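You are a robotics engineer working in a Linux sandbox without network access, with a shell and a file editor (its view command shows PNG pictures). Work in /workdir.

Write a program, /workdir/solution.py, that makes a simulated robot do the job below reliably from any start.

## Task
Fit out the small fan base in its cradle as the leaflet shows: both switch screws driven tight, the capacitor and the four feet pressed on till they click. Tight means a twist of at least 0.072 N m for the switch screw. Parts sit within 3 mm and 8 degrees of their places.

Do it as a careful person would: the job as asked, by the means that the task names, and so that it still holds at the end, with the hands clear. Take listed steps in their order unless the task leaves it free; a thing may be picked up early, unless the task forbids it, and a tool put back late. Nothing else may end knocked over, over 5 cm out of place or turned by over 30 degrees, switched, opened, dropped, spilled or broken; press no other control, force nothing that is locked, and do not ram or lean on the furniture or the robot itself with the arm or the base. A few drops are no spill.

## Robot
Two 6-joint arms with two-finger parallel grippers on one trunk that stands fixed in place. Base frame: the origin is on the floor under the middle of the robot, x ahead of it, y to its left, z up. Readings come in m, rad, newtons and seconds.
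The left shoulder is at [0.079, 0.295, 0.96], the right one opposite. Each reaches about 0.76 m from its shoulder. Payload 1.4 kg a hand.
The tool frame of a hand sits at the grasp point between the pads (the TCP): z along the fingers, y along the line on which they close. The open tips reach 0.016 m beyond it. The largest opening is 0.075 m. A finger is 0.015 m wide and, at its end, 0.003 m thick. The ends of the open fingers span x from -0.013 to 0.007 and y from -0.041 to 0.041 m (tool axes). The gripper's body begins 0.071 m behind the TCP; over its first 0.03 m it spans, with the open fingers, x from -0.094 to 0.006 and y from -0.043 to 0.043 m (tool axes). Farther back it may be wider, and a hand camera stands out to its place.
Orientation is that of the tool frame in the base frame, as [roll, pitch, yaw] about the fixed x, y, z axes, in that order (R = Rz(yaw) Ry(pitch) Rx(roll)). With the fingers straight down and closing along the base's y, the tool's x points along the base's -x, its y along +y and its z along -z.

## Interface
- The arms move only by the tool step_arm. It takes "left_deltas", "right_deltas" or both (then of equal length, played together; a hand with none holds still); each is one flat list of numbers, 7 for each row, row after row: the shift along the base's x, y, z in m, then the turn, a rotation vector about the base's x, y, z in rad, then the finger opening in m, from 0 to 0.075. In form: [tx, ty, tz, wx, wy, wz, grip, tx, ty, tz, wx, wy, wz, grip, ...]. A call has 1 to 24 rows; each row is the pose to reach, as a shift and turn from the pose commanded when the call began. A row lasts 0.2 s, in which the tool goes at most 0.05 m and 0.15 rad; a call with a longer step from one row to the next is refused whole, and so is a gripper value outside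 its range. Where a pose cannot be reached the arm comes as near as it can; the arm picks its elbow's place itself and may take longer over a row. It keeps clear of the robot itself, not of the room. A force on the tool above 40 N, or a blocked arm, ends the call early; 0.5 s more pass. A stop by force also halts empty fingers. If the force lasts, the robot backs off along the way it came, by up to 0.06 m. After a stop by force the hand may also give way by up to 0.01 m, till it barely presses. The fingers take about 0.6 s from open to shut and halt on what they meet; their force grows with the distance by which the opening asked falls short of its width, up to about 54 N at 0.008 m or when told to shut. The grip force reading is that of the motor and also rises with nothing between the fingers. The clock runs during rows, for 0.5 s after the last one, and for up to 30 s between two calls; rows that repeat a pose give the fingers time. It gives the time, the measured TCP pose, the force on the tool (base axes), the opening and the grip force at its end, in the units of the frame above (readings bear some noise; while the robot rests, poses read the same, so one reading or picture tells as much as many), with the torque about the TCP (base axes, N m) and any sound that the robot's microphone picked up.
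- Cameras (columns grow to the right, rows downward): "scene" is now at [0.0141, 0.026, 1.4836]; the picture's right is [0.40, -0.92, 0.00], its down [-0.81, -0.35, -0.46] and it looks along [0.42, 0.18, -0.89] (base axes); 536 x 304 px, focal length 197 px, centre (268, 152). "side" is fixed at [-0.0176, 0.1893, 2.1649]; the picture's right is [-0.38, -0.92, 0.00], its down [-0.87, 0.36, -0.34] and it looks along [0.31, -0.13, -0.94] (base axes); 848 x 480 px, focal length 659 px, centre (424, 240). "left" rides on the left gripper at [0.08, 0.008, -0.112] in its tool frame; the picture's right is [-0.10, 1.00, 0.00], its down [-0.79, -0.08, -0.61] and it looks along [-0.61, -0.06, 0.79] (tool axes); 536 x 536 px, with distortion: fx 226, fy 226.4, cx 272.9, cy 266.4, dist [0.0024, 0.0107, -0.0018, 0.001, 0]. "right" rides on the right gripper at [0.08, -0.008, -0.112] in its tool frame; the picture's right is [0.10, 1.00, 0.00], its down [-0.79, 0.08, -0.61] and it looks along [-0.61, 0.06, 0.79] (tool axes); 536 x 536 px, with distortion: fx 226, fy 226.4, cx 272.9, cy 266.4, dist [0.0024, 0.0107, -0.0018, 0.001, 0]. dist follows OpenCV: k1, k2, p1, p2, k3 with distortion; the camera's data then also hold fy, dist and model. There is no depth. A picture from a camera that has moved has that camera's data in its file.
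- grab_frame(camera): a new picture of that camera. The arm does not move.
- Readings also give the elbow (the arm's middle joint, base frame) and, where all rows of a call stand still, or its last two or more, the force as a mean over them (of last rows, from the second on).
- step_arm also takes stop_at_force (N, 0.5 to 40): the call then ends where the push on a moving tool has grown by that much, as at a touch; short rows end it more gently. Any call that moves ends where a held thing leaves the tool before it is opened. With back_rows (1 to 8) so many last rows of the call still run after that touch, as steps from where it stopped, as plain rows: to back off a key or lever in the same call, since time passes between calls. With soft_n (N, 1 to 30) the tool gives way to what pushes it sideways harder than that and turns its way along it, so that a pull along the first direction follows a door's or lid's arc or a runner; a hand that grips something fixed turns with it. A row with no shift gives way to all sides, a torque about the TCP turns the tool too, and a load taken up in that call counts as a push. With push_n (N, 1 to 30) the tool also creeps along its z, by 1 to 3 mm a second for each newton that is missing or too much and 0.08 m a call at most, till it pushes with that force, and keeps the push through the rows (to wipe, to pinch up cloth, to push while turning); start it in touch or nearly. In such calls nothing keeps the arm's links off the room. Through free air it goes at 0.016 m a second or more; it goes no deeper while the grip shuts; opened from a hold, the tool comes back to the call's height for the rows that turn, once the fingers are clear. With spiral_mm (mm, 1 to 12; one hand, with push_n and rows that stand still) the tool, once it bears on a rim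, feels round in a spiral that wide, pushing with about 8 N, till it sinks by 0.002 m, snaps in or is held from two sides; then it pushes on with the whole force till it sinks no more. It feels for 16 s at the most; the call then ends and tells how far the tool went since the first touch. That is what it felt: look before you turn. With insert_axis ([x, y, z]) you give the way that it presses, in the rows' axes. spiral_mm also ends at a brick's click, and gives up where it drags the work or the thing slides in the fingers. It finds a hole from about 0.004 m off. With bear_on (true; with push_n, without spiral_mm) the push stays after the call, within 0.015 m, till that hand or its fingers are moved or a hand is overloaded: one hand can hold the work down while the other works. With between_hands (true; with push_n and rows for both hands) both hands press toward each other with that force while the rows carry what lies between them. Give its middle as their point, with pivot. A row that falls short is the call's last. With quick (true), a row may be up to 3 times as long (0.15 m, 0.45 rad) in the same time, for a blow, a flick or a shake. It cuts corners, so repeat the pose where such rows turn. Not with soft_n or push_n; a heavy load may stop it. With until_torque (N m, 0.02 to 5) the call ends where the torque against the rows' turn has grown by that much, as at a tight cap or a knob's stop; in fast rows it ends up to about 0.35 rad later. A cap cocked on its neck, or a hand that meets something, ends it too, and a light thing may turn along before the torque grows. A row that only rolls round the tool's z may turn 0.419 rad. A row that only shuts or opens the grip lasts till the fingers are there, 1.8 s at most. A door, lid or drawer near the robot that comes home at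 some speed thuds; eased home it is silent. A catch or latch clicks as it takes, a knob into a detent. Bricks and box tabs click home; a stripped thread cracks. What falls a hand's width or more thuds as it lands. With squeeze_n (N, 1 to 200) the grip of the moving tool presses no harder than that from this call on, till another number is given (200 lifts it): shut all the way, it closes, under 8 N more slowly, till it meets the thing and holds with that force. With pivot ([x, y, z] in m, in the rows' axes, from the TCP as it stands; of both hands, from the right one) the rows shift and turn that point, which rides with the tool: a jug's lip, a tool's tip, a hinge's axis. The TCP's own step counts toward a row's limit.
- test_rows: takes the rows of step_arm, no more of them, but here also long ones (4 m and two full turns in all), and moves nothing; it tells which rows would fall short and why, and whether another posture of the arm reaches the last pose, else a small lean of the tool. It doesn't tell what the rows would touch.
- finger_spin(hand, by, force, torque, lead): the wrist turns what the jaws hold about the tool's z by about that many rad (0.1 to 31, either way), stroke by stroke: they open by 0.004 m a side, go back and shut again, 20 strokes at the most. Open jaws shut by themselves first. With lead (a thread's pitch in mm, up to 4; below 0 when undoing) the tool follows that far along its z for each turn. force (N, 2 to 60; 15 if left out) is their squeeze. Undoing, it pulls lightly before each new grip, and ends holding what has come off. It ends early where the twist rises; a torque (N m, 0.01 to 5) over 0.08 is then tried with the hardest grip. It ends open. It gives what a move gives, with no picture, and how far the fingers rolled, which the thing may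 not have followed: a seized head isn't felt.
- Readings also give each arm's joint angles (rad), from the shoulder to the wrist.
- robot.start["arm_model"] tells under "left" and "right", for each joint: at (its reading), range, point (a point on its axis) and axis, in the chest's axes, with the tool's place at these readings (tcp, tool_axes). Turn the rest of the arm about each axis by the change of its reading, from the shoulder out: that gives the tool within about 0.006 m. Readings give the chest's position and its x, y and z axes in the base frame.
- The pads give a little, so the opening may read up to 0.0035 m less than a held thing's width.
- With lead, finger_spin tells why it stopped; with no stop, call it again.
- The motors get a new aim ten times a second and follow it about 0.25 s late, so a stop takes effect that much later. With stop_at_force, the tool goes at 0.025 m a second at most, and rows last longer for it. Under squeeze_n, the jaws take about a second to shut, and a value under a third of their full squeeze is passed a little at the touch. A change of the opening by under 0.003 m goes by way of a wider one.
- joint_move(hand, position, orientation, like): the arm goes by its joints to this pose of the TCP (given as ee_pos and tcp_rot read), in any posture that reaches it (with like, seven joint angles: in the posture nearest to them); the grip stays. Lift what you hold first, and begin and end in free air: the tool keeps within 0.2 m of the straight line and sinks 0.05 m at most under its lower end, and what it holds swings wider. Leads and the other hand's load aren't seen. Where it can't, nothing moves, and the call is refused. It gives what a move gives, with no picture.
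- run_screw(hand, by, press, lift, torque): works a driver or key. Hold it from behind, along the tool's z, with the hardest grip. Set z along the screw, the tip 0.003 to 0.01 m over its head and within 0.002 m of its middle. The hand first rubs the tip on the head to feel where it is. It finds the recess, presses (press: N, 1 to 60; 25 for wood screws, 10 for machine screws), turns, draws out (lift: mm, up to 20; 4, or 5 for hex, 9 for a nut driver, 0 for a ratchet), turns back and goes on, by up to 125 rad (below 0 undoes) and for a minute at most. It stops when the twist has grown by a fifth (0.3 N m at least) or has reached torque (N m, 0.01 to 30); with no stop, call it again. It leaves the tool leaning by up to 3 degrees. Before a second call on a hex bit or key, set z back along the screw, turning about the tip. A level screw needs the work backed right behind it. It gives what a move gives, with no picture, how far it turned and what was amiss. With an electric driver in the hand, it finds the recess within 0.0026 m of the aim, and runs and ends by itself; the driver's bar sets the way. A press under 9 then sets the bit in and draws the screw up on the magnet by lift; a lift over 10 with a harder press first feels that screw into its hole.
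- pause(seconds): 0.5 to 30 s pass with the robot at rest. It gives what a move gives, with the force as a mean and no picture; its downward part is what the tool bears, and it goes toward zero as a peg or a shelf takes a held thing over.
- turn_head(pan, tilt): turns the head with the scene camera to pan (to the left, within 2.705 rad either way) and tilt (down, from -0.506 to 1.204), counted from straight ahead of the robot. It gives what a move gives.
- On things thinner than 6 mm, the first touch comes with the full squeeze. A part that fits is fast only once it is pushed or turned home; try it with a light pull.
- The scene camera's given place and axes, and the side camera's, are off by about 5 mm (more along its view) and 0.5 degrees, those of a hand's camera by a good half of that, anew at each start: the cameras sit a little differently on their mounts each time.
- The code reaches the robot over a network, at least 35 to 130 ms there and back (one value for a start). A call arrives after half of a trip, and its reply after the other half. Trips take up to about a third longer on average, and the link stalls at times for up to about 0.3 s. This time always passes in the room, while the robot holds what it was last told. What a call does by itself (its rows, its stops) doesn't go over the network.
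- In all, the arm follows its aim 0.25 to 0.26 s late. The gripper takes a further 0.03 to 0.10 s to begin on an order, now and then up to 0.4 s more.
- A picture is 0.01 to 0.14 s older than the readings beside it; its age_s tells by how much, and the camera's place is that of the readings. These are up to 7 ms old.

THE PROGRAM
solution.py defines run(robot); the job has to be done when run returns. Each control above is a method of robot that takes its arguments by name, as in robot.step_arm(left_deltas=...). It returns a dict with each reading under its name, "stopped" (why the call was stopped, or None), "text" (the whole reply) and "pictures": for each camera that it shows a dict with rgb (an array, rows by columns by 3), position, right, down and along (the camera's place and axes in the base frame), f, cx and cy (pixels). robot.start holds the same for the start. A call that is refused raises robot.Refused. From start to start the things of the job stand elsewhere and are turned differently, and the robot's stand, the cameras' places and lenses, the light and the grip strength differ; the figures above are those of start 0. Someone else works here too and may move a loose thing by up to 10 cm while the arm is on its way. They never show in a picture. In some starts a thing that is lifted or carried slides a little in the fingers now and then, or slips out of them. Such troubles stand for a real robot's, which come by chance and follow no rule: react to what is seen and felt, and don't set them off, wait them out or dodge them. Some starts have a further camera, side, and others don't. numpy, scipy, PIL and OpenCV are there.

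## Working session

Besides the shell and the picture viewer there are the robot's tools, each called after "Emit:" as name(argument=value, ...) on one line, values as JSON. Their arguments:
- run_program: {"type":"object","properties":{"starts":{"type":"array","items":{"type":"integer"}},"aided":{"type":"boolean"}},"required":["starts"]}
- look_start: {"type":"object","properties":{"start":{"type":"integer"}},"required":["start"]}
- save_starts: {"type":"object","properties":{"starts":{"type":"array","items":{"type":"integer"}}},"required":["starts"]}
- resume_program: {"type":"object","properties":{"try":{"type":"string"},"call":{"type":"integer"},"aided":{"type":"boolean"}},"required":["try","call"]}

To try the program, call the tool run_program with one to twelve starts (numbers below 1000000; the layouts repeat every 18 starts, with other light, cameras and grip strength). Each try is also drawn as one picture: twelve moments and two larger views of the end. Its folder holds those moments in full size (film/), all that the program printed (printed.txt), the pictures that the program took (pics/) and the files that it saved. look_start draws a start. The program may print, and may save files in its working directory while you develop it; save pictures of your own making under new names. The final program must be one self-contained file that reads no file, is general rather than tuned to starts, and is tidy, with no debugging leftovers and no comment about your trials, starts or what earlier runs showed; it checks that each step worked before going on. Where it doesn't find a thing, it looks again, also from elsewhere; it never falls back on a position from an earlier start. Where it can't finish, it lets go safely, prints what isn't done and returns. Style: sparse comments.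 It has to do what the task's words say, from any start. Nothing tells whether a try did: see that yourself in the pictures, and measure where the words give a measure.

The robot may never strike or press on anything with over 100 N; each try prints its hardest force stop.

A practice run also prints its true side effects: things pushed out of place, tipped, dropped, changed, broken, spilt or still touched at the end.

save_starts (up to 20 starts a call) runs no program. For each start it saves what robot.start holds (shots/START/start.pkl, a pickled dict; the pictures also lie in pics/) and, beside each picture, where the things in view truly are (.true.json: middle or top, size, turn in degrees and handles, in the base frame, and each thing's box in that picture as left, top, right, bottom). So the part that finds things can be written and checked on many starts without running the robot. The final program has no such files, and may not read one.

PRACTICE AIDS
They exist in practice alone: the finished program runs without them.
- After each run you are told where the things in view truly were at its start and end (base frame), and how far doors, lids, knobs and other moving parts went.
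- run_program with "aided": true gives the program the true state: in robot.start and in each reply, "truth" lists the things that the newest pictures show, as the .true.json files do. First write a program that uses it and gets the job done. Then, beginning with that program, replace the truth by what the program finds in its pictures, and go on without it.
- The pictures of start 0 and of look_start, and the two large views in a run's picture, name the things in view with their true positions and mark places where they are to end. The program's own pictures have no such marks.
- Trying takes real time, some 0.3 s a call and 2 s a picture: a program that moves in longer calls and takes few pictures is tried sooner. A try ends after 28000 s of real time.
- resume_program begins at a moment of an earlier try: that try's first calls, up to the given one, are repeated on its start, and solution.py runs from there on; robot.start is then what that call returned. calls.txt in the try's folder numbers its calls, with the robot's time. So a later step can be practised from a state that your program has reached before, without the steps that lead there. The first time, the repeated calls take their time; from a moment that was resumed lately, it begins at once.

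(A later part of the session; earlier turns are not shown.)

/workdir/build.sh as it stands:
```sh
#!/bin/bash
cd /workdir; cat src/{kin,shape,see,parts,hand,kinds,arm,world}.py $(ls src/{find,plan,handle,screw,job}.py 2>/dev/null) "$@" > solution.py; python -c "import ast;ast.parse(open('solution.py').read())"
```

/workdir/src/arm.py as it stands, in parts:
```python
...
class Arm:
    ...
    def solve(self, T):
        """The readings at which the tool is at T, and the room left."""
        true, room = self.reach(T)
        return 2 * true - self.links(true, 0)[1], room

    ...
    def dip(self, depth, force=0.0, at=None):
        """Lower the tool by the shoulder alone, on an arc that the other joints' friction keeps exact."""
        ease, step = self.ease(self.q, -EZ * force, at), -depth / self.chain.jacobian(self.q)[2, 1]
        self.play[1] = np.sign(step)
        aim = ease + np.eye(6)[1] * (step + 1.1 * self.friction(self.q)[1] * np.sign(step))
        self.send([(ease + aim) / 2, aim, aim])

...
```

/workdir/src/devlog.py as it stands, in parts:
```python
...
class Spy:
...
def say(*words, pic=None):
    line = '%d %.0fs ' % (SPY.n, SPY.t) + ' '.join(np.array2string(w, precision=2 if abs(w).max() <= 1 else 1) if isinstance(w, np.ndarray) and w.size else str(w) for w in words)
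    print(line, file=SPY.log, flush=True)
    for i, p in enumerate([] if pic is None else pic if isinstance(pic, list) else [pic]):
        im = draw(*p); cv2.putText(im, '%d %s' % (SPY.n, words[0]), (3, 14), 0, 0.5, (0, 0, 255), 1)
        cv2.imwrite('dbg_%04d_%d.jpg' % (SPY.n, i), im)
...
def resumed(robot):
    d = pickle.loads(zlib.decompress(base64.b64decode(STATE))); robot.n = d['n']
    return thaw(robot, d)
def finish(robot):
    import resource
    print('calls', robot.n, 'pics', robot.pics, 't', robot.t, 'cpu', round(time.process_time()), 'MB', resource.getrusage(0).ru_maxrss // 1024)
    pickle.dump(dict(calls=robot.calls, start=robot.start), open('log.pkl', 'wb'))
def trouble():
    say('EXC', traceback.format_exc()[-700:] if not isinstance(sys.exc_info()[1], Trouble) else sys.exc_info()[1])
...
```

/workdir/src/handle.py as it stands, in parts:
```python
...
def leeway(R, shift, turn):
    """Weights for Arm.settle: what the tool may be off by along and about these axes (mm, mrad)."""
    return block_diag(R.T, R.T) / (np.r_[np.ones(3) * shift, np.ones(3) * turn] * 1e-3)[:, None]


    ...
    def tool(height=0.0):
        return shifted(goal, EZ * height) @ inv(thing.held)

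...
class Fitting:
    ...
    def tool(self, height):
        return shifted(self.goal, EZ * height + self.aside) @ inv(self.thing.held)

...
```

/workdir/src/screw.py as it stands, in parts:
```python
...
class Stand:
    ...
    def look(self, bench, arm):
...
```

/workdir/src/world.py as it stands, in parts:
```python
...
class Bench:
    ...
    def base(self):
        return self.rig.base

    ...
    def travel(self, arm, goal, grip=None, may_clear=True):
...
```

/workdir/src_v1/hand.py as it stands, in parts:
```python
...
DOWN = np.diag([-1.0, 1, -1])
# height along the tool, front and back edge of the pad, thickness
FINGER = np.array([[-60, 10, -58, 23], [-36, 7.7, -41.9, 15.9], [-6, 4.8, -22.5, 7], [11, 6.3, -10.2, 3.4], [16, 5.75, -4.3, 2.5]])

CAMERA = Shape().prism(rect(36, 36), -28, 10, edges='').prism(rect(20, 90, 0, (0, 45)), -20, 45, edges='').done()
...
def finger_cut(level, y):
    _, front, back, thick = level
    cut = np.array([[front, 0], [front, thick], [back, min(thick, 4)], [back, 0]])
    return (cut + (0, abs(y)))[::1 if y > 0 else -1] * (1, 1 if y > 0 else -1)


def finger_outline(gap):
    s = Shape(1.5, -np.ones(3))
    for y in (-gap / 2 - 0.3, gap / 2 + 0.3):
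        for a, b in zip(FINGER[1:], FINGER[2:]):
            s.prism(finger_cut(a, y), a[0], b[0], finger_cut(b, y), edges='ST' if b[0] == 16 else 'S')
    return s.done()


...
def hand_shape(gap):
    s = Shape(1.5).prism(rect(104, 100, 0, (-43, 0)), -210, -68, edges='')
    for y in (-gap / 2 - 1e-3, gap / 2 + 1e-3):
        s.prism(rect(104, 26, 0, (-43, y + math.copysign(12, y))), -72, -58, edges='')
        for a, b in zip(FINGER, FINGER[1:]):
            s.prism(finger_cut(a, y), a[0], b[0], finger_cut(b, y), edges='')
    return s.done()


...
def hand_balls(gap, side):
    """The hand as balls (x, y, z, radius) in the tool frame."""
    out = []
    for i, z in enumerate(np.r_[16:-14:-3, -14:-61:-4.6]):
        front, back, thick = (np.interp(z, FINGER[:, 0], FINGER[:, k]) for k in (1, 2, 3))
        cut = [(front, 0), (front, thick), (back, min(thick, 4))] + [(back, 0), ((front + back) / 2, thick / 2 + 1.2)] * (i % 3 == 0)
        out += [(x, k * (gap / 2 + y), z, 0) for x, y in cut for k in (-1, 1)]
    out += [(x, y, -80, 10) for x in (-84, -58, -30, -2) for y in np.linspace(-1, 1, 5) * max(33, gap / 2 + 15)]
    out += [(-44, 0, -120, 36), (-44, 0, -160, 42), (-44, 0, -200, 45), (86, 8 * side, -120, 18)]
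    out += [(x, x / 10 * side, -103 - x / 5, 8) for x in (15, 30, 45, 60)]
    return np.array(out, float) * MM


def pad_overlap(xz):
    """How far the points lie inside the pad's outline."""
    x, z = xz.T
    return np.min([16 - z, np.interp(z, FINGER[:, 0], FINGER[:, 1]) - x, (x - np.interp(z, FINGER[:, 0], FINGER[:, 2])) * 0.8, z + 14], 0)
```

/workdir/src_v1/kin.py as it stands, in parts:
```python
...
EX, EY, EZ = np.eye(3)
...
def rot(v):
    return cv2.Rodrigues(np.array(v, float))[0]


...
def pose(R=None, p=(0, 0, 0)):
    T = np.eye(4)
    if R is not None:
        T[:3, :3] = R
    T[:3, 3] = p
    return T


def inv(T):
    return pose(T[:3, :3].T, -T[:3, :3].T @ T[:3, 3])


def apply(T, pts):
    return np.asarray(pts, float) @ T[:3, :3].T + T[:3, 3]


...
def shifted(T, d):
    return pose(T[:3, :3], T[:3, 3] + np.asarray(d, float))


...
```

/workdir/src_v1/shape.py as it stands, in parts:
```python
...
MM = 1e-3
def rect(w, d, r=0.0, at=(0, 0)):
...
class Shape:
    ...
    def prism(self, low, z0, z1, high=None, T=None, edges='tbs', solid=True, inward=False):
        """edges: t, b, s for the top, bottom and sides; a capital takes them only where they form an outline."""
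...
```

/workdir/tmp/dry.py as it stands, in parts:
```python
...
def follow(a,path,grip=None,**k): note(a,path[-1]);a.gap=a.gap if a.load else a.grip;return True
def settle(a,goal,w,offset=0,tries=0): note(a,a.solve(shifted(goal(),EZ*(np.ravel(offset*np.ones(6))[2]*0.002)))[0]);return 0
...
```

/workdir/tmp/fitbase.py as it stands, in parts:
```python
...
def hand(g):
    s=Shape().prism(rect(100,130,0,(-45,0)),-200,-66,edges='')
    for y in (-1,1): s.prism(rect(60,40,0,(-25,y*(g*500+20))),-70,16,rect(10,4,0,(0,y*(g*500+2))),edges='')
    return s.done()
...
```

```bash
cd /workdir && for r in 027_start32 027_start6; do echo == $r; cut -c1-230 runs/$r/log.txt | grep -v " dip\| shaken\|slide\|block\|sight\| aim" | head -52; done; cat runs/027_start32/printed.txt | tail -5; ls runs/027_start32 | grep -v dbg
```

```text
== 027_start32
46 90s search [('capacitor', 0, 9.0), ('screw', 0, 8.5), ('blue key', 0, 8.2), ('yellow key', 0, 6.3), ('driver', 0, 5.9), ('screw', 0, 3.9)] missing ['foot']
46 90s search [('capacitor', 0, 9.0), ('screw', 0, 8.5), ('blue key', 0, 8.2), ('yellow key', 0, 6.3), ('driver', 0, 5.9), ('screw', 0, 3.9)] missing ['foot']
48 99s search [('capacitor', 0, 9.0), ('yellow key', 0, 6.9), ('driver', 0, 5.9), ('screw', 0, 3.9)] missing ['foot']
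50 105s search [('yellow key', 0, 6.9), ('driver', 0, 5.9), ('screw', 0, 4.0)] missing ['foot']
52 108s search [('yellow key', 0, 7.1), ('driver', 0, 5.9), ('screw', 0, 4.0)] missing ['foot']
54 111s search [('yellow key', 0, 8.5), ('driver', 0, 5.9), ('screw', 0, 4.0)] missing ['foot']
56 114s search [('yellow key', 0, 8.5), ('driver', 0, 5.9), ('screw', 0, 4.0)] missing ['foot']
58 117s search [('yellow key', 0, 8.5), ('driver', 0, 6.5), ('screw', 0, 4.0)] missing ['foot']
60 121s search [('yellow key', 0, 8.5), ('driver', 0, 6.5), ('screw', 0, 4.0), ('foot', 0, 0.1)] missing []
61 124s search [('yellow key', 0, 8.5), ('driver', 0, 6.5), ('screw', 0, 4.0), ('foot', 0, 0.1)] missing []
61 124s PATCH foot [103.  62.  12.] -160.0 0 had [(array([  72. , -225.9,   12.2]), 0), (array([-214.2,   24. ,   12.1]), 0), (array([ -54.3, -136.1,   12.4]), 0), (array([  5.1, 430.6,  11.9]), 0)]
61 124s CHECKPOINT survey
61 124s move switch left cost 0.3 tilt [12.2 12. ] None 0.0
64 137s confirm switch share 0.93 presence 0.98 base 0.94 [-0.31 -0.02  0.2 ]
71 143s take switch left q2 1.38 slack 20 room 7 off 0.9 n 1 [-0.3 -1.1  0.5 -5.  -4.3 -0. ] gap 27.0 of 27.3 share 0.93 base 0.93
73 145s gauge share 0.90 was 0.90 n 185 moved 0.3 base 0.93 [-0.  -0.   0.2  1.   0.6  1.5]
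75 148s gauge share 0.97 was 0.97 n 185 moved 0.3 base 0.97 [ 0.1  0.  -0.3 -5.5  0.9 -1.6]
95 164s IN switch attempt 0
99 169s check switch share 0.94 n 226 base 0.99 [  0.1   0.3  -0.1 -13.8  -8.8  -5.6] TRUE [13, -2, 0] tilt 0
99 169s STEP 4 real 73 s
99 169s CHECKPOINT 4
99 169s move screw left cost 0.6 tilt [12. 12.] None 0.0
101 176s confirm screw share 0.64 presence 0.88 base 0.00 [ 0.4 -1.9  0.1]
113 186s take screw left q2 1.57 slack 24 room 12 off 0.9 n 4 [-0.3  0.   0.8  2.8 -1.5  0.9] gap 7.9 of 9.0 share 0.79 base 0.00
115 188s gauge share 0.90 was 0.21 n 20 moved 1.6 base 0.00 [  0.8  -0.2   1.6   7.9 -45.3   1.7]
117 194s gauge share 0.47 was 0.30 n 19 moved 3.7 base 1.00 [  0.   -0.   -1.7   1.3 -66.1  -0.3]
121 197s gauge share 0.85 was 0.47 n 26 moved 3.6 base 0.99 [ -1.2  -0.2   1.3  -0.8 119.7   1. ]
140 215s  stuck [-3.6 11.6 -8. ] xyz [-1.1 -0.2  4.5] base 1.00 TRUE [12, -4, 7] tilt 0
155 230s  stuck [ 2.   3.9 -5.8] xyz [-0.8 -0.1  3.9] base 1.00 TRUE [12, -3, 4] tilt 0
171 246s gauge share 0.83 was 0.42 n 12 moved 3.4 base 1.00 [ 0.1  0.1  3.2 -0.3 23.   0.1]
171 246s IN screw attempt 2
175 251s check screw share 0.44 n 36 base 0.97 [  0.3   0.3   3.6 -17.4  19.3   0. ] TRUE [15, -1, 3] tilt 42
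175 251s STEP 5 real 189 s
175 251s CHECKPOINT 5
175 251s move screw left cost 0.6 tilt [12. 12.] None 0.0
178 264s confirm screw share 0.67 presence 0.64 base 0.00 [-0.2 -5.1  0. ]
201 281s take screw left q2 1.97 slack 24 room 10 off 81.6 n 10 [ 52.3  40.6 -41.8 -37.4 -58.3 -28.3] gap 32.8 of 9.0 share 0.00 base 0.90
203 285s move screw left cost 0.6 tilt [11.9 12. ] None 0.0
207 291s confirm screw share 0.63 presence 0.78 base 0.00 [-1.4 -2.6  0.1]
213 296s take screw left q2 1.91 slack 24 room 12 off 0.9 n 1 [ 0.4  0.1 -0.7  1.9  3.4  3.3] gap 7.6 of 9.0 share 0.71 base 0.00
215 298s gauge share 0.94 was 0.47 n 18 moved 1.9 base 0.00 [   1.6    0.2    2.6   -0.1 -111.7   -0. ]
217 301s gauge share 0.89 was 0.44 n 18 moved 1.0 base 0.97 [-1.1  0.1 -1.  -2.1 54.5 -0.7]
244 325s  stuck [-1.2  8.9 -2. ] xyz [-1.3  1.1  3.8] base 0.97 TRUE [10, -1, 7] tilt 3
257 338s  stuck [-1.   4.9 -1.9] xyz [-1.3  0.7  3.8] base 0.98 TRUE [10, -1, 7] tilt 2
270 352s  stuck [ 1.6  9.7 -1.1] xyz [-0.8  1.2  3.8] base 0.98 TRUE [10, 0, 7] tilt 3
285 366s  stuck [-2.2  6.2 -5.4] xyz [-1.2  1.2  3.7] base 0.97 TRUE [10, 0, 7] tilt 2
302 383s  stuck [-2.8  8.7 -4.9] xyz [-1.6  2.1  3.7] base 0.98 TRUE [10, 0, 7] tilt 2
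317 398s  stuck [-8.1  6.6 -3.7] xyz [-1.4  0.5  3.6] base 0.97 TRUE [10, -1, 7] tilt 1
342 420s  stuck [-3.6  8.9 -1.9] xyz [-0.8  2.4  3.8] base 0.98 TRUE [10, 1, 7] tilt 1
359 436s  stuck [-6.2 -1.5  3.9] xyz [-2.1  0.1  3.5] base 0.98 TRUE [9, -1, 7] tilt 1
380 456s  stuck [-1.  10.7 -0.6] xyz [-0.4  2.   3.8] base 0.98 TRUE [11, 0, 7] tilt 1
393 469s  stuck [-4.1  0.3  4.3] xyz [-2.5  1.1  3.6] base 0.98 TRUE [9, 0, 7] tilt 0
== 027_start6
43 82s search [('screw', 0, 8.5), ('red key', 0, 8.1), ('screw', 0, 5.8), ('driver', 0, 3.4), ('plate', 0, 0.2)] missing []
45 91s search [('screw', 0, 8.8), ('red key', 0, 8.1), ('screw', 0, 5.8), ('driver', 0, 4.7), ('plate', 0, 0.2)] missing []
47 94s search [('screw', 0, 8.8), ('red key', 0, 8.1), ('screw', 0, 5.8), ('driver', 0, 4.7)] missing ['plate']
49 96s search [('screw', 0, 8.8), ('red key', 0, 8.1), ('screw', 0, 5.8), ('driver', 0, 4.7)] missing ['plate']
51 99s search [('screw', 0, 8.8), ('red key', 0, 8.1), ('screw', 0, 5.8), ('driver', 0, 4.7)] missing ['plate']
53 102s search [('screw', 0, 8.8), ('red key', 0, 8.1), ('screw', 0, 5.8), ('driver', 0, 4.7)] missing ['plate']
55 105s search [('screw', 0, 5.8), ('driver', 0, 4.7)] missing ['plate']
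58 112s search [('screw', 0, 6.8), ('driver', 0, 4.7)] missing ['plate']
60 118s search [('screw', 0, 6.8), ('driver', 0, 4.7)] missing ['plate']
63 125s search [('screw', 0, 6.8), ('driver', 0, 4.7)] missing ['plate']
65 128s search [('driver', 0, 7.7), ('screw', 0, 7.0)] missing ['plate']
65 128s PATCH plate [ 39. 306.  15.] 95.0 5 had []
65 128s CHECKPOINT survey
65 128s move switch left cost 0.3 tilt [12. 12.] None 0.0
69 140s confirm switch share 0.95 presence 0.99 base 0.00 [0.04 0.18 0.84]
73 145s take switch left q2 1.79 slack 24 room 8 off 0.6 n 0 [  0.1   0.7  -0.2  -4.2 -14.4   5.3] gap 27.0 of 27.3 share 0.96 base 0.00
75 147s gauge share 0.96 was 0.93 n 200 moved 0.8 base 0.00 [ 0.   0.2  0.   0.6 -0.8  4. ]
78 154s gauge share 0.97 was 0.96 n 201 moved 1.0 base 0.95 [  0.2  -0.4   0.8 -21.8 -13.2  -6.2]
92 166s IN switch attempt 0
96 171s check switch share 0.91 n 245 base 0.99 [-0.3  0.2  0.3  6.8  5.5 -0.5] TRUE [0, -11, 0] tilt 0
96 171s STEP 4 real 64 s
96 171s CHECKPOINT 4
96 171s move screw left cost 2.9 tilt [30. 30.] None 0.0
98 178s confirm screw share 0.58 presence 0.73 base 0.00 [-1.4 -1.9 -0.1]
109 186s take screw left q2 0.81 slack 24 room 6 off 0.5 n 3 [ 0.3  0.  -0.4 -6.6 -0.6  1. ] gap 7.8 of 9.0 share 0.49 base 0.00
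111 188s gauge share 0.97 was 0.74 n 40 moved 2.2 base 0.00 [  1.2  -0.1   1.2   1.8 -27.6  -1.1]
114 195s gauge share 0.97 was 1.00 n 40 moved 0.9 base 0.91 [  0.3  -0.   -0.5   3.2 -29.6  -1.8]
131 211s  stuck [ 2.2 -3.8 -1.8] xyz [-0.9  0.7  4.9] base 0.91 TRUE [1, -13, 7] tilt 3
144 221s  stuck [-6.4 -0.2  1.1] xyz [-0.3 -0.2  6.5] base 0.91 TRUE [2, -12, 7] tilt 3
155 231s  stuck [-5.8 -1.6 -1.9] xyz [-0.  -0.1  6.8] base 0.93 TRUE [2, -12, 7] tilt 3
168 241s  stuck [-4.2 -2.5 -1.7] xyz [-0.1 -0.1  7. ] base 0.91 TRUE [2, -11, 7] tilt 3
185 258s  stuck [-3.4 -3.  -0.7] xyz [-1.3  1.4  4. ] base 0.90 TRUE [1, -10, 4] tilt 3
198 268s  stuck [-5.5  9.   8.9] xyz [-0.1 -1.1  7.1] base 0.90 TRUE [2, -12, 7] tilt 4
210 281s IN screw attempt 6
214 286s check screw share 0.86 n 36 base 0.94 [ -0.   -0.1   0.5   4.4 -10.    0. ] TRUE [2, -10, 0] tilt 0
214 286s STEP 5 real 263 s
214 286s CHECKPOINT 5
214 286s move screw left cost 3.6 tilt [29.9 30. ] None 0.0
218 297s confirm screw share 0.69 presence 0.97 base 0.93 [-0.73 -0.04 -0.12]
237 314s take screw left q2 0.87 slack 9 room 4 off 0.4 n 5 [-0.4 -0.1  0.2  7.7 -4.2 -4.4] gap 7.8 of 9.0 share 0.00 base 0.58
239 316s gauge share 0.92 was 0.67 n 37 moved 2.0 base 0.92 [  0.6   0.   -0.1  -5.2 -95.    3. ]
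241 321s gauge share 0.92 was 0.89 n 36 moved 0.7 base 0.85 [  0.7  -0.    0.6  -0.  -52.1   0.4]
252 330s  stuck [  6.6  -6.2 -12.2] xyz [-0.1 -0.1  6.6] base 0.84 TRUE [-1, -9, 7] tilt 7
264 340s gauge share 0.72 was 0.46 n 29 moved 8.4 base 0.83 [  -1.8    0.5   -3.7  -16.5 -110.8    7.4]
265 340s  stuck [  21.4 -116.8   -4.8] xyz [ 1.4 -3.7 11.6] base 0.84 TRUE [0, -10, 7] tilt 7
278 352s  stuck [ 5.8 -8.3 -3.1] xyz [ 1.  -0.6 11.2] base 0.85 TRUE [0, -7, 7] tilt 13
293 364s  stuck [ 8.6 -2.3 -1.5] xyz [ 1.5 -0.9  9.6] base 0.88 TRUE [0, -6, 7] tilt 14
316 382s  stuck [14.1 -6.7  1.7] xyz [ 1.2 -1.7  8.5] base 0.89 TRUE [0, -5, 7] tilt 13
327 392s  stuck [ 8.2 -5.9  9.5] xyz [ 1.2 -2.2  8.1] base 0.87 TRUE [0, -5, 7] tilt 13
329 393s gauge share 0.63 was 0.38 n 27 moved 6.3 base 0.86 [ 1.8  0.1  4.4 -2.9 20.4  0.3]
331 395s gauge share 0.86 was 0.57 n 36 moved 2.2 base 0.87 [-0.6 -0.4 -0.7 21.9 64.4 -8.4]
354 415s  stuck [ 6.7 -1.5 -6.1] xyz [0.5 0.2 3.8] base 0.83 TRUE [0, -5, 7] tilt 9
calls 594 pics 283 t 667.9 cpu 58 MB 198
calls.txt
film
film.png
log.pkl
log.txt
pics
printed.txt
solution.py
state_4.pkl
state_5.pkl
state_6.pkl
state_D.pkl
state_survey.pkl
```

```bash
cd /workdir && cat resume.sh; grep -n "grab_frame\|" runs/027_start32/calls.txt | sed -n 58,64p | cut -c1-150
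cat > tmp/probe.py <<'EOF'
def run(robot):
    robot=Spy(robot)
    try:
        W=resumed(robot);arm=W.arms[0];W.things=[];W.clutter=None
        for mode,gap,offs in (('x',0.02,(-22,-36,-50,-64,-78,-90)),('y',0.02,(8,14,20,26,32,40))):
          for o in offs:
            if mode=='x':
                R=DOWN;p=np.array([-75+o,0,0.])
                z=16+(o+4.3)*87/90
            else:
                R=rot(EZ*math.pi/2*(1 if 1 else -1))@DOWN;p=np.array([-75-gap*500-o,-30,0.])
                z=max(-62,16-o*3.2)
            top=W.base@pose(R,(p+(0,0,80+z+14))*MM)
            W.travel(arm,arm.solve(shifted(top,EZ*0.04))[0],gap)
            W.look(arm);arm.follow([arm.solve(top)[0]],pace=0.4)
            def goal():
                W.look(arm);return top
            arm.settle(goal,leeway(np.eye(3),2,40),tries=4)
            for k in range(9):
                b=arm.tool();arm.dip(0.005);v=W.look(arm);t=inv(W.base)@arm.tool()
                rim=apply(inv(t),np.array([[-75,t[1,3]*1e3,80]])*MM)[0]*1e3
                say(mode,o,'rim',rim,'went',(arm.tool()-b)[:3,3]*1e3,'tip z %.0f'%(t[2,3]*1e3-16),'gap %.1f base %.2f'%(arm.gap*1e3,v.share))
                if (b-arm.tool())[2,3]<0.0015 or t[2,3]<0.03: break
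            arm.follow([arm.solve(shifted(top,EZ*0.03))[0]],pace=0.4)
    except Exception: trouble()
    finish(robot)
EOF
./resume.sh runs/027_start32/state_survey.pkl tmp/probe.py
```

```text
#!/bin/bash
# resume.sh state.pkl script.py
cd /workdir; python -c "
import sys,zlib,base64,pickle
b=open('$1','rb').read();print('call',pickle.loads(b)['n'])
open('tmp/state.py','w').write('STATE=%r\n'%base64.b64encode(zlib.compress(b)))"; ./build.sh src/devlog.py tmp/state.py $2
58:58 117.1 s grab_frame
59:59 120.8 s step_arm
60:60 121.0 s grab_frame
61:61 124.0 s step_arm
62:62 131.7 s step_arm
63:63 136.8 s step_arm
64:64 136.9 s grab_frame
call 61
```

Emit:
resume_program(try="027_start32", call=61, aided=true)

```text
start 32: the program ran to its end; ended at 260 s after 168 calls; force stops 0; side effects: none; picture: runs/028_start32/film.png
truly, at the start (base frame, m): red piano key middle [0.579, 0.264, 0.753], turned -154.0 degrees; white piano key middle [0.355, 0.165, 0.753], turned -29.0 degrees; yellow piano key middle [0.324, 0.299, 0.753], turned -48.0 degrees; blue piano key middle [0.308, 0.142, 0.753], turned 40.0 degrees; piano switch middle [0.337, 0.039, 0.751], turned -71.0 degrees; ballast weight middle [0.546, -0.032, 0.749], turned 27.0 degrees; terminal block middle [0.337, -0.217, 0.747], turned -63.0 degrees; cord grommet middle [0.264, 0.268, 0.748], turned 54.0 degrees; vented base plate middle [0.496, 0.376, 0.758], turned 0.0 degrees; switch screw middle [0.239, 0.006, 0.748], turned -137.0 degrees; switch screw middle [0.276, 0.049, 0.748], turned -97.0 degrees; run capacitor middle [0.311, -0.13, 0.753], turned 42.0 degrees; push-in foot middle [0.568, 0.202, 0.752], turned -160.0 degrees; push-in foot middle [0.537, -0.086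, 0.752], turned 88.0 degrees; push-in foot middle [0.251, 0.163, 0.752], turned -59.0 degrees; push-in foot middle [0.411, 0.004, 0.752], turned 154.0 degrees
truly, at the end (base frame, m): red piano key middle [0.579, 0.264, 0.753], turned -154.0 degrees; white piano key middle [0.355, 0.165, 0.753], turned -29.0 degrees; yellow piano key middle [0.324, 0.299, 0.753], turned -48.0 degrees; blue piano key middle [0.31, 0.144, 0.753], turned 41.0 degrees; piano switch middle [0.337, 0.039, 0.751], turned -71.0 degrees; ballast weight middle [0.546, -0.032, 0.749], turned 27.0 degrees; terminal block middle [0.337, -0.217, 0.747], turned -63.0 degrees; vented base plate middle [0.496, 0.376, 0.758], turned 0.0 degrees; switch screw middle [0.239, 0.006, 0.748], turned -137.0 degrees; switch screw middle [0.276, 0.049, 0.748], turned -97.0 degrees; run capacitor middle [0.311, -0.13, 0.753], turned 42.0 degrees; push-in foot middle [0.568, 0.202, 0.752], turned -160.0 degrees; push-in foot middle [0.537, -0.086, 0.752], turned 88.0 degrees; push-in foot middle [0.251, 0.163, 0.752], turned -59.0 degrees; push-in foot middle [0.411, 0.004, 0.752], turned 154.0 degrees; small fan base middle [0.465, 0.14, 0.787], turned -90.0 degrees
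calls 229 pics 78 t 260.1 cpu 3 MB 111
```

```bash
cd /workdir && cut -c1-200 runs/028_start32/log.txt
```

```text
67 131s x -22 rim [-23.8  -0.    6.7] went [-2.2  1.1 -6.7] tip z 71 gap 19.4 base 0.98
69 132s x -22 rim [-26.2   0.   -0.3] went [-2.5  1.1 -6.5] tip z 65 gap 19.4 base 0.94
71 133s x -22 rim [-28.6   0.1  -7.9] went [-2.7  1.3 -7.1] tip z 58 gap 19.4 base 0.91
73 135s x -22 rim [-31.4   0.3 -13.5] went [-3.3  1.1 -4.8] tip z 53 gap 19.4 base 0.95
75 136s x -22 rim [-34.6   0.5 -17.1] went [-3.8  1.  -2.6] tip z 50 gap 19.4 base 0.92
77 138s x -22 rim [-37.7   0.6 -20.1] went [-3.7  0.6 -2. ] tip z 48 gap 19.4 base 0.90
79 139s x -22 rim [-40.7   0.7 -23.1] went [-3.6  0.7 -1.9] tip z 46 gap 19.4 base 0.87
81 140s x -22 rim [-43.2   0.8 -26. ] went [-3.3  0.6 -1.7] tip z 45 gap 19.4 base 0.83
83 142s x -22 rim [-45.6   0.9 -28.4] went [-3.   0.3 -1.1] tip z 44 gap 19.4 base 0.00
90 148s x -36 rim [-38.7   0.1  -7.4] went [-2.9  1.3 -7.2] tip z 57 gap 19.4 base 0.90
92 150s x -36 rim [-41.9   0.4 -16.6] went [-3.7  1.6 -8.1] tip z 49 gap 19.4 base 0.91
94 151s x -36 rim [-44.6   0.8 -25.3] went [-3.6  1.6 -7.5] tip z 42 gap 19.4 base 0.79
96 152s x -36 rim [-46.4   1.1 -29.8] went [-2.5  0.7 -3.7] tip z 38 gap 19.4 base 0.00
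98 154s x -36 rim [-46.6   1.2 -30.3] went [-0.32 -0.12 -0.36] tip z 38 gap 19.4 base 0.00
105 160s x -50 rim [-53.1   0.1 -19.9] went [-3.1  1.3 -5.8] tip z 45 gap 19.4 base 0.77
107 161s x -50 rim [-55.4   0.4 -26.4] went [-2.9  1.4 -5.5] tip z 39 gap 19.4 base 0.00
109 163s x -50 rim [-57.5   0.7 -33.3] went [-2.8  1.4 -5.7] tip z 34 gap 19.4 base 0.00
111 164s x -50 rim [-59.3   1.2 -39.3] went [-2.7  1.2 -4.9] tip z 29 gap 19.4 base 0.00
113 165s x -50 rim [-59.6   1.3 -40.2] went [-0.38  0.21 -0.75] tip z 28 gap 19.4 base 0.00
120 171s x -64 rim [-65.4   0.5 -35.8] went [-3.3  2.9 -7.2] tip z 29 gap 19.4 base 0.00
122 173s x -64 rim [-67.7   1.1 -43. ] went [-3.2  1.6 -5.9] tip z 23 gap 19.4 base 0.00
124 174s x -64 rim [-68.5   1.3 -45.6] went [-1.2  0.3 -2.1] tip z 21 gap 19.4 base 0.00
126 176s x -64 rim [-68.5   1.3 -45.8] went [-0.11 -0.08 -0.09] tip z 21 gap 19.4 base 0.00
141 187s x -78 rim [-78.6  -0.4 -40.2] went [-0.8 -0.8 -1.3] tip z 24 gap 19.4 base 0.00
148 192s x -90 rim [-90.2  -0.4 -53.1] went [-0.57  0.19 -0.49] tip z 12 gap 19.4 base 0.00
155 201s y 8 rim [ -0.  -20.9   0.3] went [-1.6  1.2 -5.3] tip z 64 gap 19.4 base 0.89
157 202s y 8 rim [ -0.1 -22.6  -5. ] went [-1.9  0.9 -5. ] tip z 59 gap 19.4 base 0.89
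159 204s y 8 rim [ -0.3 -24.4 -11. ] went [-2.1  1.  -5.6] tip z 54 gap 19.4 base 0.90
161 205s y 8 rim [ -0.5 -26.2 -17. ] went [-2.2  1.  -5.5] tip z 48 gap 19.4 base 0.88
163 206s y 8 rim [ -0.9 -28.1 -23.2] went [-2.5  1.1 -5.6] tip z 43 gap 19.4 base 0.90
165 208s y 8 rim [ -1.4 -30.  -30.2] went [-2.9  1.3 -6.3] tip z 36 gap 19.4 base 0.87
167 209s y 8 rim [ -1.9 -31.6 -36.3] went [-2.6  1.1 -5.5] tip z 31 gap 19.4 base 0.85
169 211s y 8 rim [ -2.5 -33.  -41.9] went [-2.4  1.1 -4.9] tip z 26 gap 19.4 base 0.85
171 212s y 8 rim [ -3.  -34.4 -47.2] went [-2.6  0.9 -4.6] tip z 21 gap 19.4 base 0.83
178 219s y 14 rim [ -0.2 -25.9 -18.4] went [-1.7  0.8 -4.6] tip z 46 gap 19.4 base 0.90
180 220s y 14 rim [ -0.5 -28.1 -25. ] went [-2.6  1.2 -6.1] tip z 40 gap 19.4 base 0.90
182 222s y 14 rim [ -0.8 -30.  -31.2] went [-2.6  1.2 -5.7] tip z 34 gap 19.4 base 0.86
184 223s y 14 rim [ -1.2 -31.6 -36.4] went [-2.3  1.  -4.8] tip z 29 gap 19.4 base 0.86
186 224s y 14 rim [ -1.6 -33.3 -42.3] went [-2.5  1.2 -5.3] tip z 24 gap 19.4 base 0.86
188 226s y 14 rim [ -2.1 -34.9 -47.7] went [-2.6  1.  -4.7] tip z 19 gap 19.4 base 0.84
190 227s y 14 rim [ -2.7 -36.5 -53.9] went [-2.9  1.3 -5.5] tip z 14 gap 19.4 base 0.86
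197 234s y 20 rim [ -0.3 -32.1 -39. ] went [-2.5  1.1 -5.4] tip z 25 gap 19.4 base 0.85
199 235s y 20 rim [ -0.7 -34.1 -45. ] went [-2.8  1.2 -5.4] tip z 20 gap 19.4 base 0.86
201 236s y 20 rim [ -1.2 -36.2 -52. ] went [-3.2  1.5 -6.3] tip z 14 gap 19.4 base 0.86
210 244s y 26 rim [ -0.5 -37.8 -52.1] went [-2.2  1.1 -4. ] tip z 12 gap 19.4 base 0.86
219 251s y 32 rim [ -1.2 -45.3 -54.1] went [-2.9  1.2 -4.9] tip z 11 gap 19.4 base 0.84
228 258s y 40 rim [ -1.  -52.2 -53.1] went [-2.9  1.4 -5.2] tip z 11 gap 19.4 base 0.85
```

```bash
cd /workdir && python - <<'EOF'
import re
s=open('src/hand.py').read()
s=s.replace('''FINGER = np.array([[-60, 10, -58, 23], [-36, 7.7, -41.9, 15.9], [-6, 4.8, -22.5, 7], [11, 6.3, -10.2, 3.4], [16, 5.75, -4.3, 2.5]])
''','''FINGER = np.array([[-70, 10, -94, 24], [-53, 9.3, -91, 21], [-46, 8.7, -69, 19], [-36, 7.7, -54.7, 15.9], [-6, 4.8, -23.5, 7],
                   [11, 6.3, -10.2, 3.4], [16, 5.75, -4.3, 2.5]])
PAD = np.array([[-36, 7.7, -41.9, 15.9], [-6, 4.8, -22.5, 7], *FINGER[-2:]])
''')
s=s.replace('''    _, front, back, thick = level
    cut = np.array([[front, 0], [front, thick], [back, min(thick, 4)], [back, 0]])''','''    z, front, back, thick = level
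    cut = np.array([[front, 0], [front, thick], [back, min(thick, 4 if z > -40 else 13)], [back, 0]])''')
s=s.replace("for a, b in zip(FINGER[1:], FINGER[2:]):","for a, b in zip(PAD, PAD[1:]):")
s=s.replace('''        s.prism(rect(104, 26, 0, (-43, y + math.copysign(12, y))), -72, -58, edges='')
''','')
s=s.replace('''    for i, z in enumerate(np.r_[16:-14:-3, -14:-61:-4.6]):
        front, back, thick = (np.interp(z, FINGER[:, 0], FINGER[:, k]) for k in (1, 2, 3))
        cut = [(front, 0), (front, thick), (back, min(thick, 4))] + [(back, 0), ((front + back) / 2, thick / 2 + 1.2)] * (i % 3 == 0)
        out += [(x, k * (gap / 2 + y), z, 0) for x, y in cut for k in (-1, 1)]
''','''    for i, z in enumerate(np.r_[16:-14:-3, -14:-46:-4, -46:-54:-1.75, -60]):
        cut = finger_cut([z] + [np.interp(z, FINGER[:, 0], FINGER[:, k]) for k in (1, 2, 3)], gap / 2 + 1e-3)
        cut = [*cut[:3], cut[3], cut[1:3].mean(0)] if i % 3 == 0 else cut[2:] if -53 < z < -46 else cut[:3]
        out += [(x, k * y, z, 0) for x, y in cut for k in (-1, 1)]
''')
s=s.replace("np.interp(z, FINGER[:, 0], FINGER[:, 1]) - x, (x - np.interp(z, FINGER[:, 0], FINGER[:, 2]))","np.interp(z, PAD[:, 0], PAD[:, 1]) - x, (x - np.interp(z, PAD[:, 0], PAD[:, 2]))")
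open('src/hand.py','w').write(s)
EOF
cat tmp/st.py; cat tmp/dry.py | head -60; for r in 027_start{5,17,24,10,20}; do echo == $r; grep -n "PATCH\|EXC\|move\|confirm" runs/$r/log.txt | cut -c1-220; done
```

```text
import sys,glob,os
__name__='x'
for f in 'kin shape see parts hand kinds arm world find plan handle screw job devlog'.split():
    if os.path.exists(f'/workdir/src/{f}.py'): exec(open(f'/workdir/src/{f}.py').read())
def state(run,tag):
    return thaw(None,pickle.load(open(glob.glob(f'/workdir/runs/{run}/state_{tag}.pkl')[0],'rb')))
def log(run): return pickle.load(open(glob.glob(f'/workdir/runs/{run}/log.pkl')[0],'rb'))
# dry run on a true bench with a perfect kinematic robot and blind cameras
exec(open('/workdir/tmp/st.py').read())
import time
class Dry:
    Refused=KeyError
    def __init__(s): s.n=0;s.t=0;s.truth=None;s.log=sys.stdout
def load(st):
    W=thaw(None,pickle.load(open(f'/workdir/tmp/tb{st}.pkl','rb')));W.learning=False
    for a in W.arms: a.fix=np.eye(4);a.clicks=0;a.play=np.zeros(6)
    for s in SEATS: s.done=False
    return W
SPY=Dry();cv2.imwrite=lambda *a:0
def note(a,q): a.q=np.array(q);a.sent=a.chain.fk(a.q);a.reply={'stopped':None,'text':'',a.name+'_ft_torque':[0,0,0]};SPY.n+=1
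def follow(a,path,grip=None,**k): note(a,path[-1]);a.gap=a.gap if a.load else a.grip;return True
def settle(a,goal,w,offset=0,tries=0): note(a,a.solve(shifted(goal(),EZ*(np.ravel(offset*np.ones(6))[2]*0.002)))[0]);return 0
def dip(a,d,f=0,at=None): note(a,a.solve(shifted(a.tool(),-EZ*d))[0]);a.clicks+=f>10
def shake(a,path,*k): note(a,path[-1])
def fingers(a,g): a.grip=g;a.gap=g if g else WIDTH[0]
WIDTH=[0.022];Arm.follow,Arm.settle,Arm.dip,Arm.shake,Arm.fingers=follow,settle,dip,shake,fingers
PIC=pickle.load(open('/workdir/runs/017_start50/log.pkl','rb'))['start']['pictures']
class Cam:
    def grab_frame(s,camera): return {'pictures':{camera:dict(PIC[camera],rgb=np.full((536,536,3),128,np.uint8))}}
_take=take
def take(b,m,t): WIDTH[0]=m.width-0.0015;r=_take(b,m,t);WIDTH[0]=0.022;return r
_confirm=confirm
def confirm(v,t): return None if _confirm(v,t) is None else True
_sight=Driving.sight
Driving.sight=lambda s,*a:(_sight(s,*a),True)[1]
if __name__=='x' and len(sys.argv)>2:
    W=load(int(sys.argv[1]));W.robot=Cam();checkpoint=lambda *a:0
    steps(W,eval(sys.argv[2]))
== 027_start5
12:66 121s PATCH plate [ 16. 284.  17.] -104.0 6 had []
13:66 121s PATCH tool block [ 115. -313.   23.] -116.0 0 had [(array([ 115.3, -317.2,   22.6]), 0)]
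142:309 353s EXC the driver does not go into its stand
146:311 359s EXC no grip for the plate
149:311 359s move foot left cost 3.3 tilt [41.8 42. ] None 0.0
150:314 370s confirm foot share 0.99 presence 1.00 base 0.00 [ 1.8 -3.8 -0. ]
152:320 375s gauge share 0.90 was 0.41 n 60 moved 1.6 base 0.00 [ 0.5 -0.4  0.3 -7.4 26.5  6.7]
153:322 380s gauge share 0.95 was 0.90 n 59 moved 0.3 base 0.83 [ -0.1  -0.2   0.6  -7.  -13.4   7. ]
239:607 633s move foot right cost 5.1 tilt [11.9 12. ] 0 0.0
240:610 644s confirm foot share 0.05 presence 0.00 base 0.00 [ 2.4 -3.9  0. ]
246:618 653s move foot left cost 6.8 tilt [47.9 42. ] 2 0.0
247:622 674s confirm foot share 0.97 presence 0.97 base 0.00 [ 0.4 -3.5 -0.4]
249:635 683s gauge share 1.00 was 0.90 n 51 moved 0.6 base 0.00 [-0.4 -0.2  0.1 -4.3 -2.2  4.9]
251:643 697s move foot left cost 2.8 tilt [42. 48.] None 0.0
252:646 706s confirm foot share 0.90 presence 0.98 base 0.00 [ 2.1 -0.6 -0.3]
254:684 732s move foot left cost 2.8 tilt [41.9 48. ] None 0.0
255:686 735s confirm foot share 0.94 presence 0.98 base 0.74 [ 0.32  0.18 -0.41]
257:720 758s move foot left cost 2.8 tilt [42.1 48. ] None 0.0
258:722 761s confirm foot share 0.83 presence 0.99 base 0.79 [ 0.31  0.54 -0.27]
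260:750 780s move foot left cost 2.8 tilt [42.2 48. ] None 0.0
261:752 783s confirm foot share 0.92 presence 0.98 base 0.79 [-0.7  -0.09 -0.27]
263:782 804s move foot left cost 2.9 tilt [42.4 48. ] None 0.0
264:784 807s confirm foot share 0.95 presence 0.97 base 0.82 [-0.17  0.88 -0.16]
266:810 825s move foot left cost 2.9 tilt [42.4 48. ] None 0.0
267:812 828s confirm foot share 0.92 presence 0.99 base 0.74 [ 0.1  1.2 -0.3]
269:840 848s move foot left cost 2.9 tilt [42.4 48. ] None 0.0
270:842 851s confirm foot share 0.95 presence 0.98 base 0.75 [-0.68 -0.02 -0.2 ]
272:868 869s EXC the foot does not go in
== 027_start17
14:72 148s PATCH plate [ 37. 237.  18.] 66.0 0 had []
16:72 148s move capacitor right cost 3.6 tilt [30.3 30. ] None 0.0
17:75 156s confirm capacitor share 0.95 presence 0.83 base 0.96 [0.6 2.2 0.8]
19:83 163s gauge share 0.96 was 0.96 n 264 moved 0.7 base 0.78 [ -0.2  -0.1  -0.1 -10.3   6.7   0.1]
20:87 169s gauge share 0.97 was 0.98 n 264 moved 0.2 base 0.92 [ 0.23 -0.05 -0.41  0.24  0.44  0.93]
29:112 190s move terminal right cost 3.1 tilt [41.9 42. ] None 0.0
30:114 195s confirm terminal share 0.87 presence 0.76 base 0.65 [-0.2  1.2 -0.5]
32:130 207s gauge share 0.94 was 0.95 n 140 moved 0.3 base 0.68 [  0.3   0.   -0.4   0.3 -13.7   2.1]
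33:132 211s gauge share 0.94 was 0.94 n 140 moved 0.2 base 0.83 [ 0.2 -0.1 -0.2  0.8 -6.4  0.6]
40:150 226s move weight right cost 5.6 tilt [35.9 36. ] 0 0.0
41:152 231s confirm weight share 0.96 presence 0.99 base 0.00 [-1.4  3.2 -1.3]
43:163 240s gauge share 0.94 was 0.95 n 109 moved 0.2 base 0.00 [-0.1  0.1  0.1  0.9  1.2  0.7]
45:172 255s move weight left cost 1.7 tilt [24. 24.] None 0.0
46:176 266s confirm weight share 0.99 presence 1.00 base 0.49 [ 3.2 -5.8  0.1]
48:186 275s gauge share 0.95 was 0.94 n 122 moved 0.4 base 0.00 [-0.2  0.1  0.2 -4.9  2.6  2.4]
49:188 279s gauge share 0.93 was 0.86 n 120 moved 0.7 base 0.87 [  0.6   0.2  -1.    5.3 -14.    1.6]
56:212 298s move grommet left cost 6.0 tilt [42.1 42. ] None 0.006666666666666667
57:214 304s confirm grommet share 0.90 presence 0.96 base 0.21 [ 3.9 -2.2 -0.1]
59:226 314s gauge share 0.82 was 0.70 n 67 moved 0.8 base 0.52 [  0.1  -0.1  -0.4  -4.4 -17.3   6.9]
60:228 318s gauge share 0.76 was 0.79 n 68 moved 0.2 base 0.88 [ 0.1  0.  -0.3 -2.4  9.1  3.5]
68:254 341s EXC no grip for the plate
== 027_start24
13:68 129s PATCH plate [ 39. 306.  15.] 95.0 5 had []
15:68 129s EXC no grip for the plate
18:68 129s move foot left cost 0.3 tilt [11.8 12. ] None 0.0
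19:71 142s confirm foot share 1.00 presence 0.98 base 0.90 [ 0.08  0.05 -0.63]
21:79 149s gauge share 1.00 was 0.89 n 29 moved 0.6 base 0.90 [ -0.5  -0.    2.   -0.1 -36.   -0. ]
22:81 153s gauge share 1.00 was 0.97 n 29 moved 0.4 base 0.98 [ 0.4  0.  -2.   0.4 44.7  0.1]
31:95 166s move foot left cost 0.9 tilt [24. 24.] None 0.0
32:99 181s confirm foot share 1.00 presence 0.99 base 0.00 [-0.6 -1.5  0.9]
34:121 197s gauge share 1.00 was 1.00 n 34 moved 0.2 base 0.00 [ 0.5 -0.1 -0.5 -2.3 -2.3 -1. ]
35:123 201s gauge share 0.89 was 0.71 n 28 moved 0.2 base 0.90 [ 0.1 -0.  -0.7 -1.4 21.  -0.7]
44:144 218s move foot left cost 0.3 tilt [11.9 12. ] None 0.0
45:147 227s confirm foot share 0.98 presence 0.98 base 0.66 [-0.3  1.5 -0.4]
47:155 234s gauge share 1.00 was 1.00 n 29 moved 0.4 base 0.63 [ -0.4   0.    1.3   0.6 -31.    0.1]
48:157 238s gauge share 1.00 was 0.93 n 29 moved 0.6 base 0.91 [-0.1  0.1  0.1 -0.5 18.2 -0.1]
134:423 478s move foot left cost 0.3 tilt [12. 12.] None 0.0
135:425 484s confirm foot share 0.85 presence 1.00 base 0.00 [0.9 1.1 0.1]
137:437 494s gauge share 1.00 was 0.93 n 28 moved 0.3 base 0.00 [ -0.2  -0.1   0.7   0.8 -12.    0.2]
138:439 497s gauge share 0.90 was 0.89 n 29 moved 0.4 base 0.96 [-0.   0.2 -0.1 -2.7 10.7 -0.6]
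208:628 665s move foot left cost 1.2 tilt [23.9 24. ] None 0.0
209:630 670s confirm foot share 0.45 presence 0.85 base 0.98 [-4.8  1.1  0. ]
211:638 678s gauge share 0.56 was 0.46 n 34 moved 0.5 base 0.98 [-0.3 -0.2  0.   5.3 25.8  2.4]
212:640 680s gauge share 1.00 was 0.54 n 34 moved 7.6 base 0.96 [  1.5  -0.1   7.7   2.3 -79.7   0.3]
335:918 932s move foot left cost 0.3 tilt [12. 12.] None 0.0
336:920 938s confirm foot share 0.88 presence 1.00 base 0.00 [2.8 2.1 0.1]
338:932 947s gauge share 1.00 was 1.00 n 29 moved 0.3 base 0.00 [-0.  -0.1  0.3  0.9 -1.8  0.2]
339:935 953s gauge share 0.93 was 0.93 n 28 moved 0.5 base 0.95 [ 0.2  0.2 -1.5 -2.  35.5 -0.4]
== 027_start10
17:78 165s PATCH plate [ 41. 273.  18.] -76.0 0 had []
18:78 165s PATCH foot [ -61. -130.   12.] 137.0 180 had [(array([-127.1, -271.1,   12.3]), 0), (array([-196.4, -177.9,   12.2]), 0), (array([ -43.3, -332. ,   12.2]), 0), (array([ -60.2, -131.3,    8.8]), 1)]
19:78 165s PATCH tool block [ 100. -300.   23.] -103.0 0 had [(array([  99.5, -299.2,   21.1]), 0)]
21:78 165s EXC no grip for the red key
24:78 165s move white key left cost 5.0 tilt [0.32 0.  ] 0 0.0
25:81 178s confirm white key share 0.94 presence 0.00 base 0.85 [-0.8 -1.3  0.3]
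40:111 231s EXC the white key is not to be found
43:111 231s move yellow key right cost 5.7 tilt [47.9 48. ] None 0.004
44:114 242s confirm yellow key share 0.83 presence 0.95 base 0.00 [1.6 1.6 0.6]
46:124 250s gauge share 0.74 was 0.74 n 117 moved 0.7 base 0.00 [ 0.3  0.1 -0.4 -5.8 -5.9  6.2]
47:126 254s gauge share 1.00 was 1.00 n 12 moved 0.3 base 0.54 [  0.1  -0.   -0.   -0.4 -12.2   0.7]
55:150 275s EXC no grip for the blue key
== 027_start20
17:64 135s PATCH white key [-137.9  292.    13. ] -44.0 0 had [(array([ 171.6, -493.5,   12.4]), 0)]
18:64 135s PATCH plate [ 12.  286.4  17. ] 67.0 6 had []
19:64 135s PATCH foot [122.3  -7.8  12. ] -157.0 0 had [(array([-200.6, -264.7,   11.8]), 0), (array([  82.1, -219.1,   11.8]), 0), (array([ 208.8, -545.5,    9.7]), 2)]
20:64 135s PATCH foot [126.6  71.4  12. ] -120.0 0 had [(array([-200.6, -264.7,   11.8]), 0), (array([  82.1, -219.1,   11.8]), 0), (array([ 208.8, -545.5,    9.7]), 2)]
22:64 135s move capacitor left cost 0.3 tilt [6.3 6. ] None 0.0
23:67 147s confirm capacitor share 0.85 presence 0.22 base 0.00 [-1.1 -2.8  1. ]
25:75 155s gauge share 0.72 was 0.73 n 198 moved 0.3 base 0.00 [-0.1  0.   0.2  1.7  4.6  4.4]
26:77 160s gauge share 0.89 was 0.86 n 198 moved 0.4 base 0.92 [ 0.5  0.1 -0.9  0.5  2.9  2.2]
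34:89 171s move terminal left cost 1.5 tilt [23.9 24. ] None 0.0
35:91 176s confirm terminal share 0.02 presence 0.25 base 0.00 [-1.1  1.7 -0.1]
50:117 216s move terminal left cost 1.0 tilt [0.31 0.  ] None 0.0
51:120 223s confirm terminal share 0.87 presence 0.69 base 0.00 [-1.5 -2.9  0.4]
53:152 246s gauge share 0.87 was 0.23 n 134 moved 3.1 base 0.00 [-2.4  0.1  0.8  0.5 10.1 -3.4]
54:154 249s gauge share 0.84 was 0.82 n 134 moved 0.1 base 0.90 [-0.16 -0.    0.13 -0.02  0.67  0.05]
61:166 260s EXC no grip for the weight
64:166 260s EXC no grip for the grommet
```

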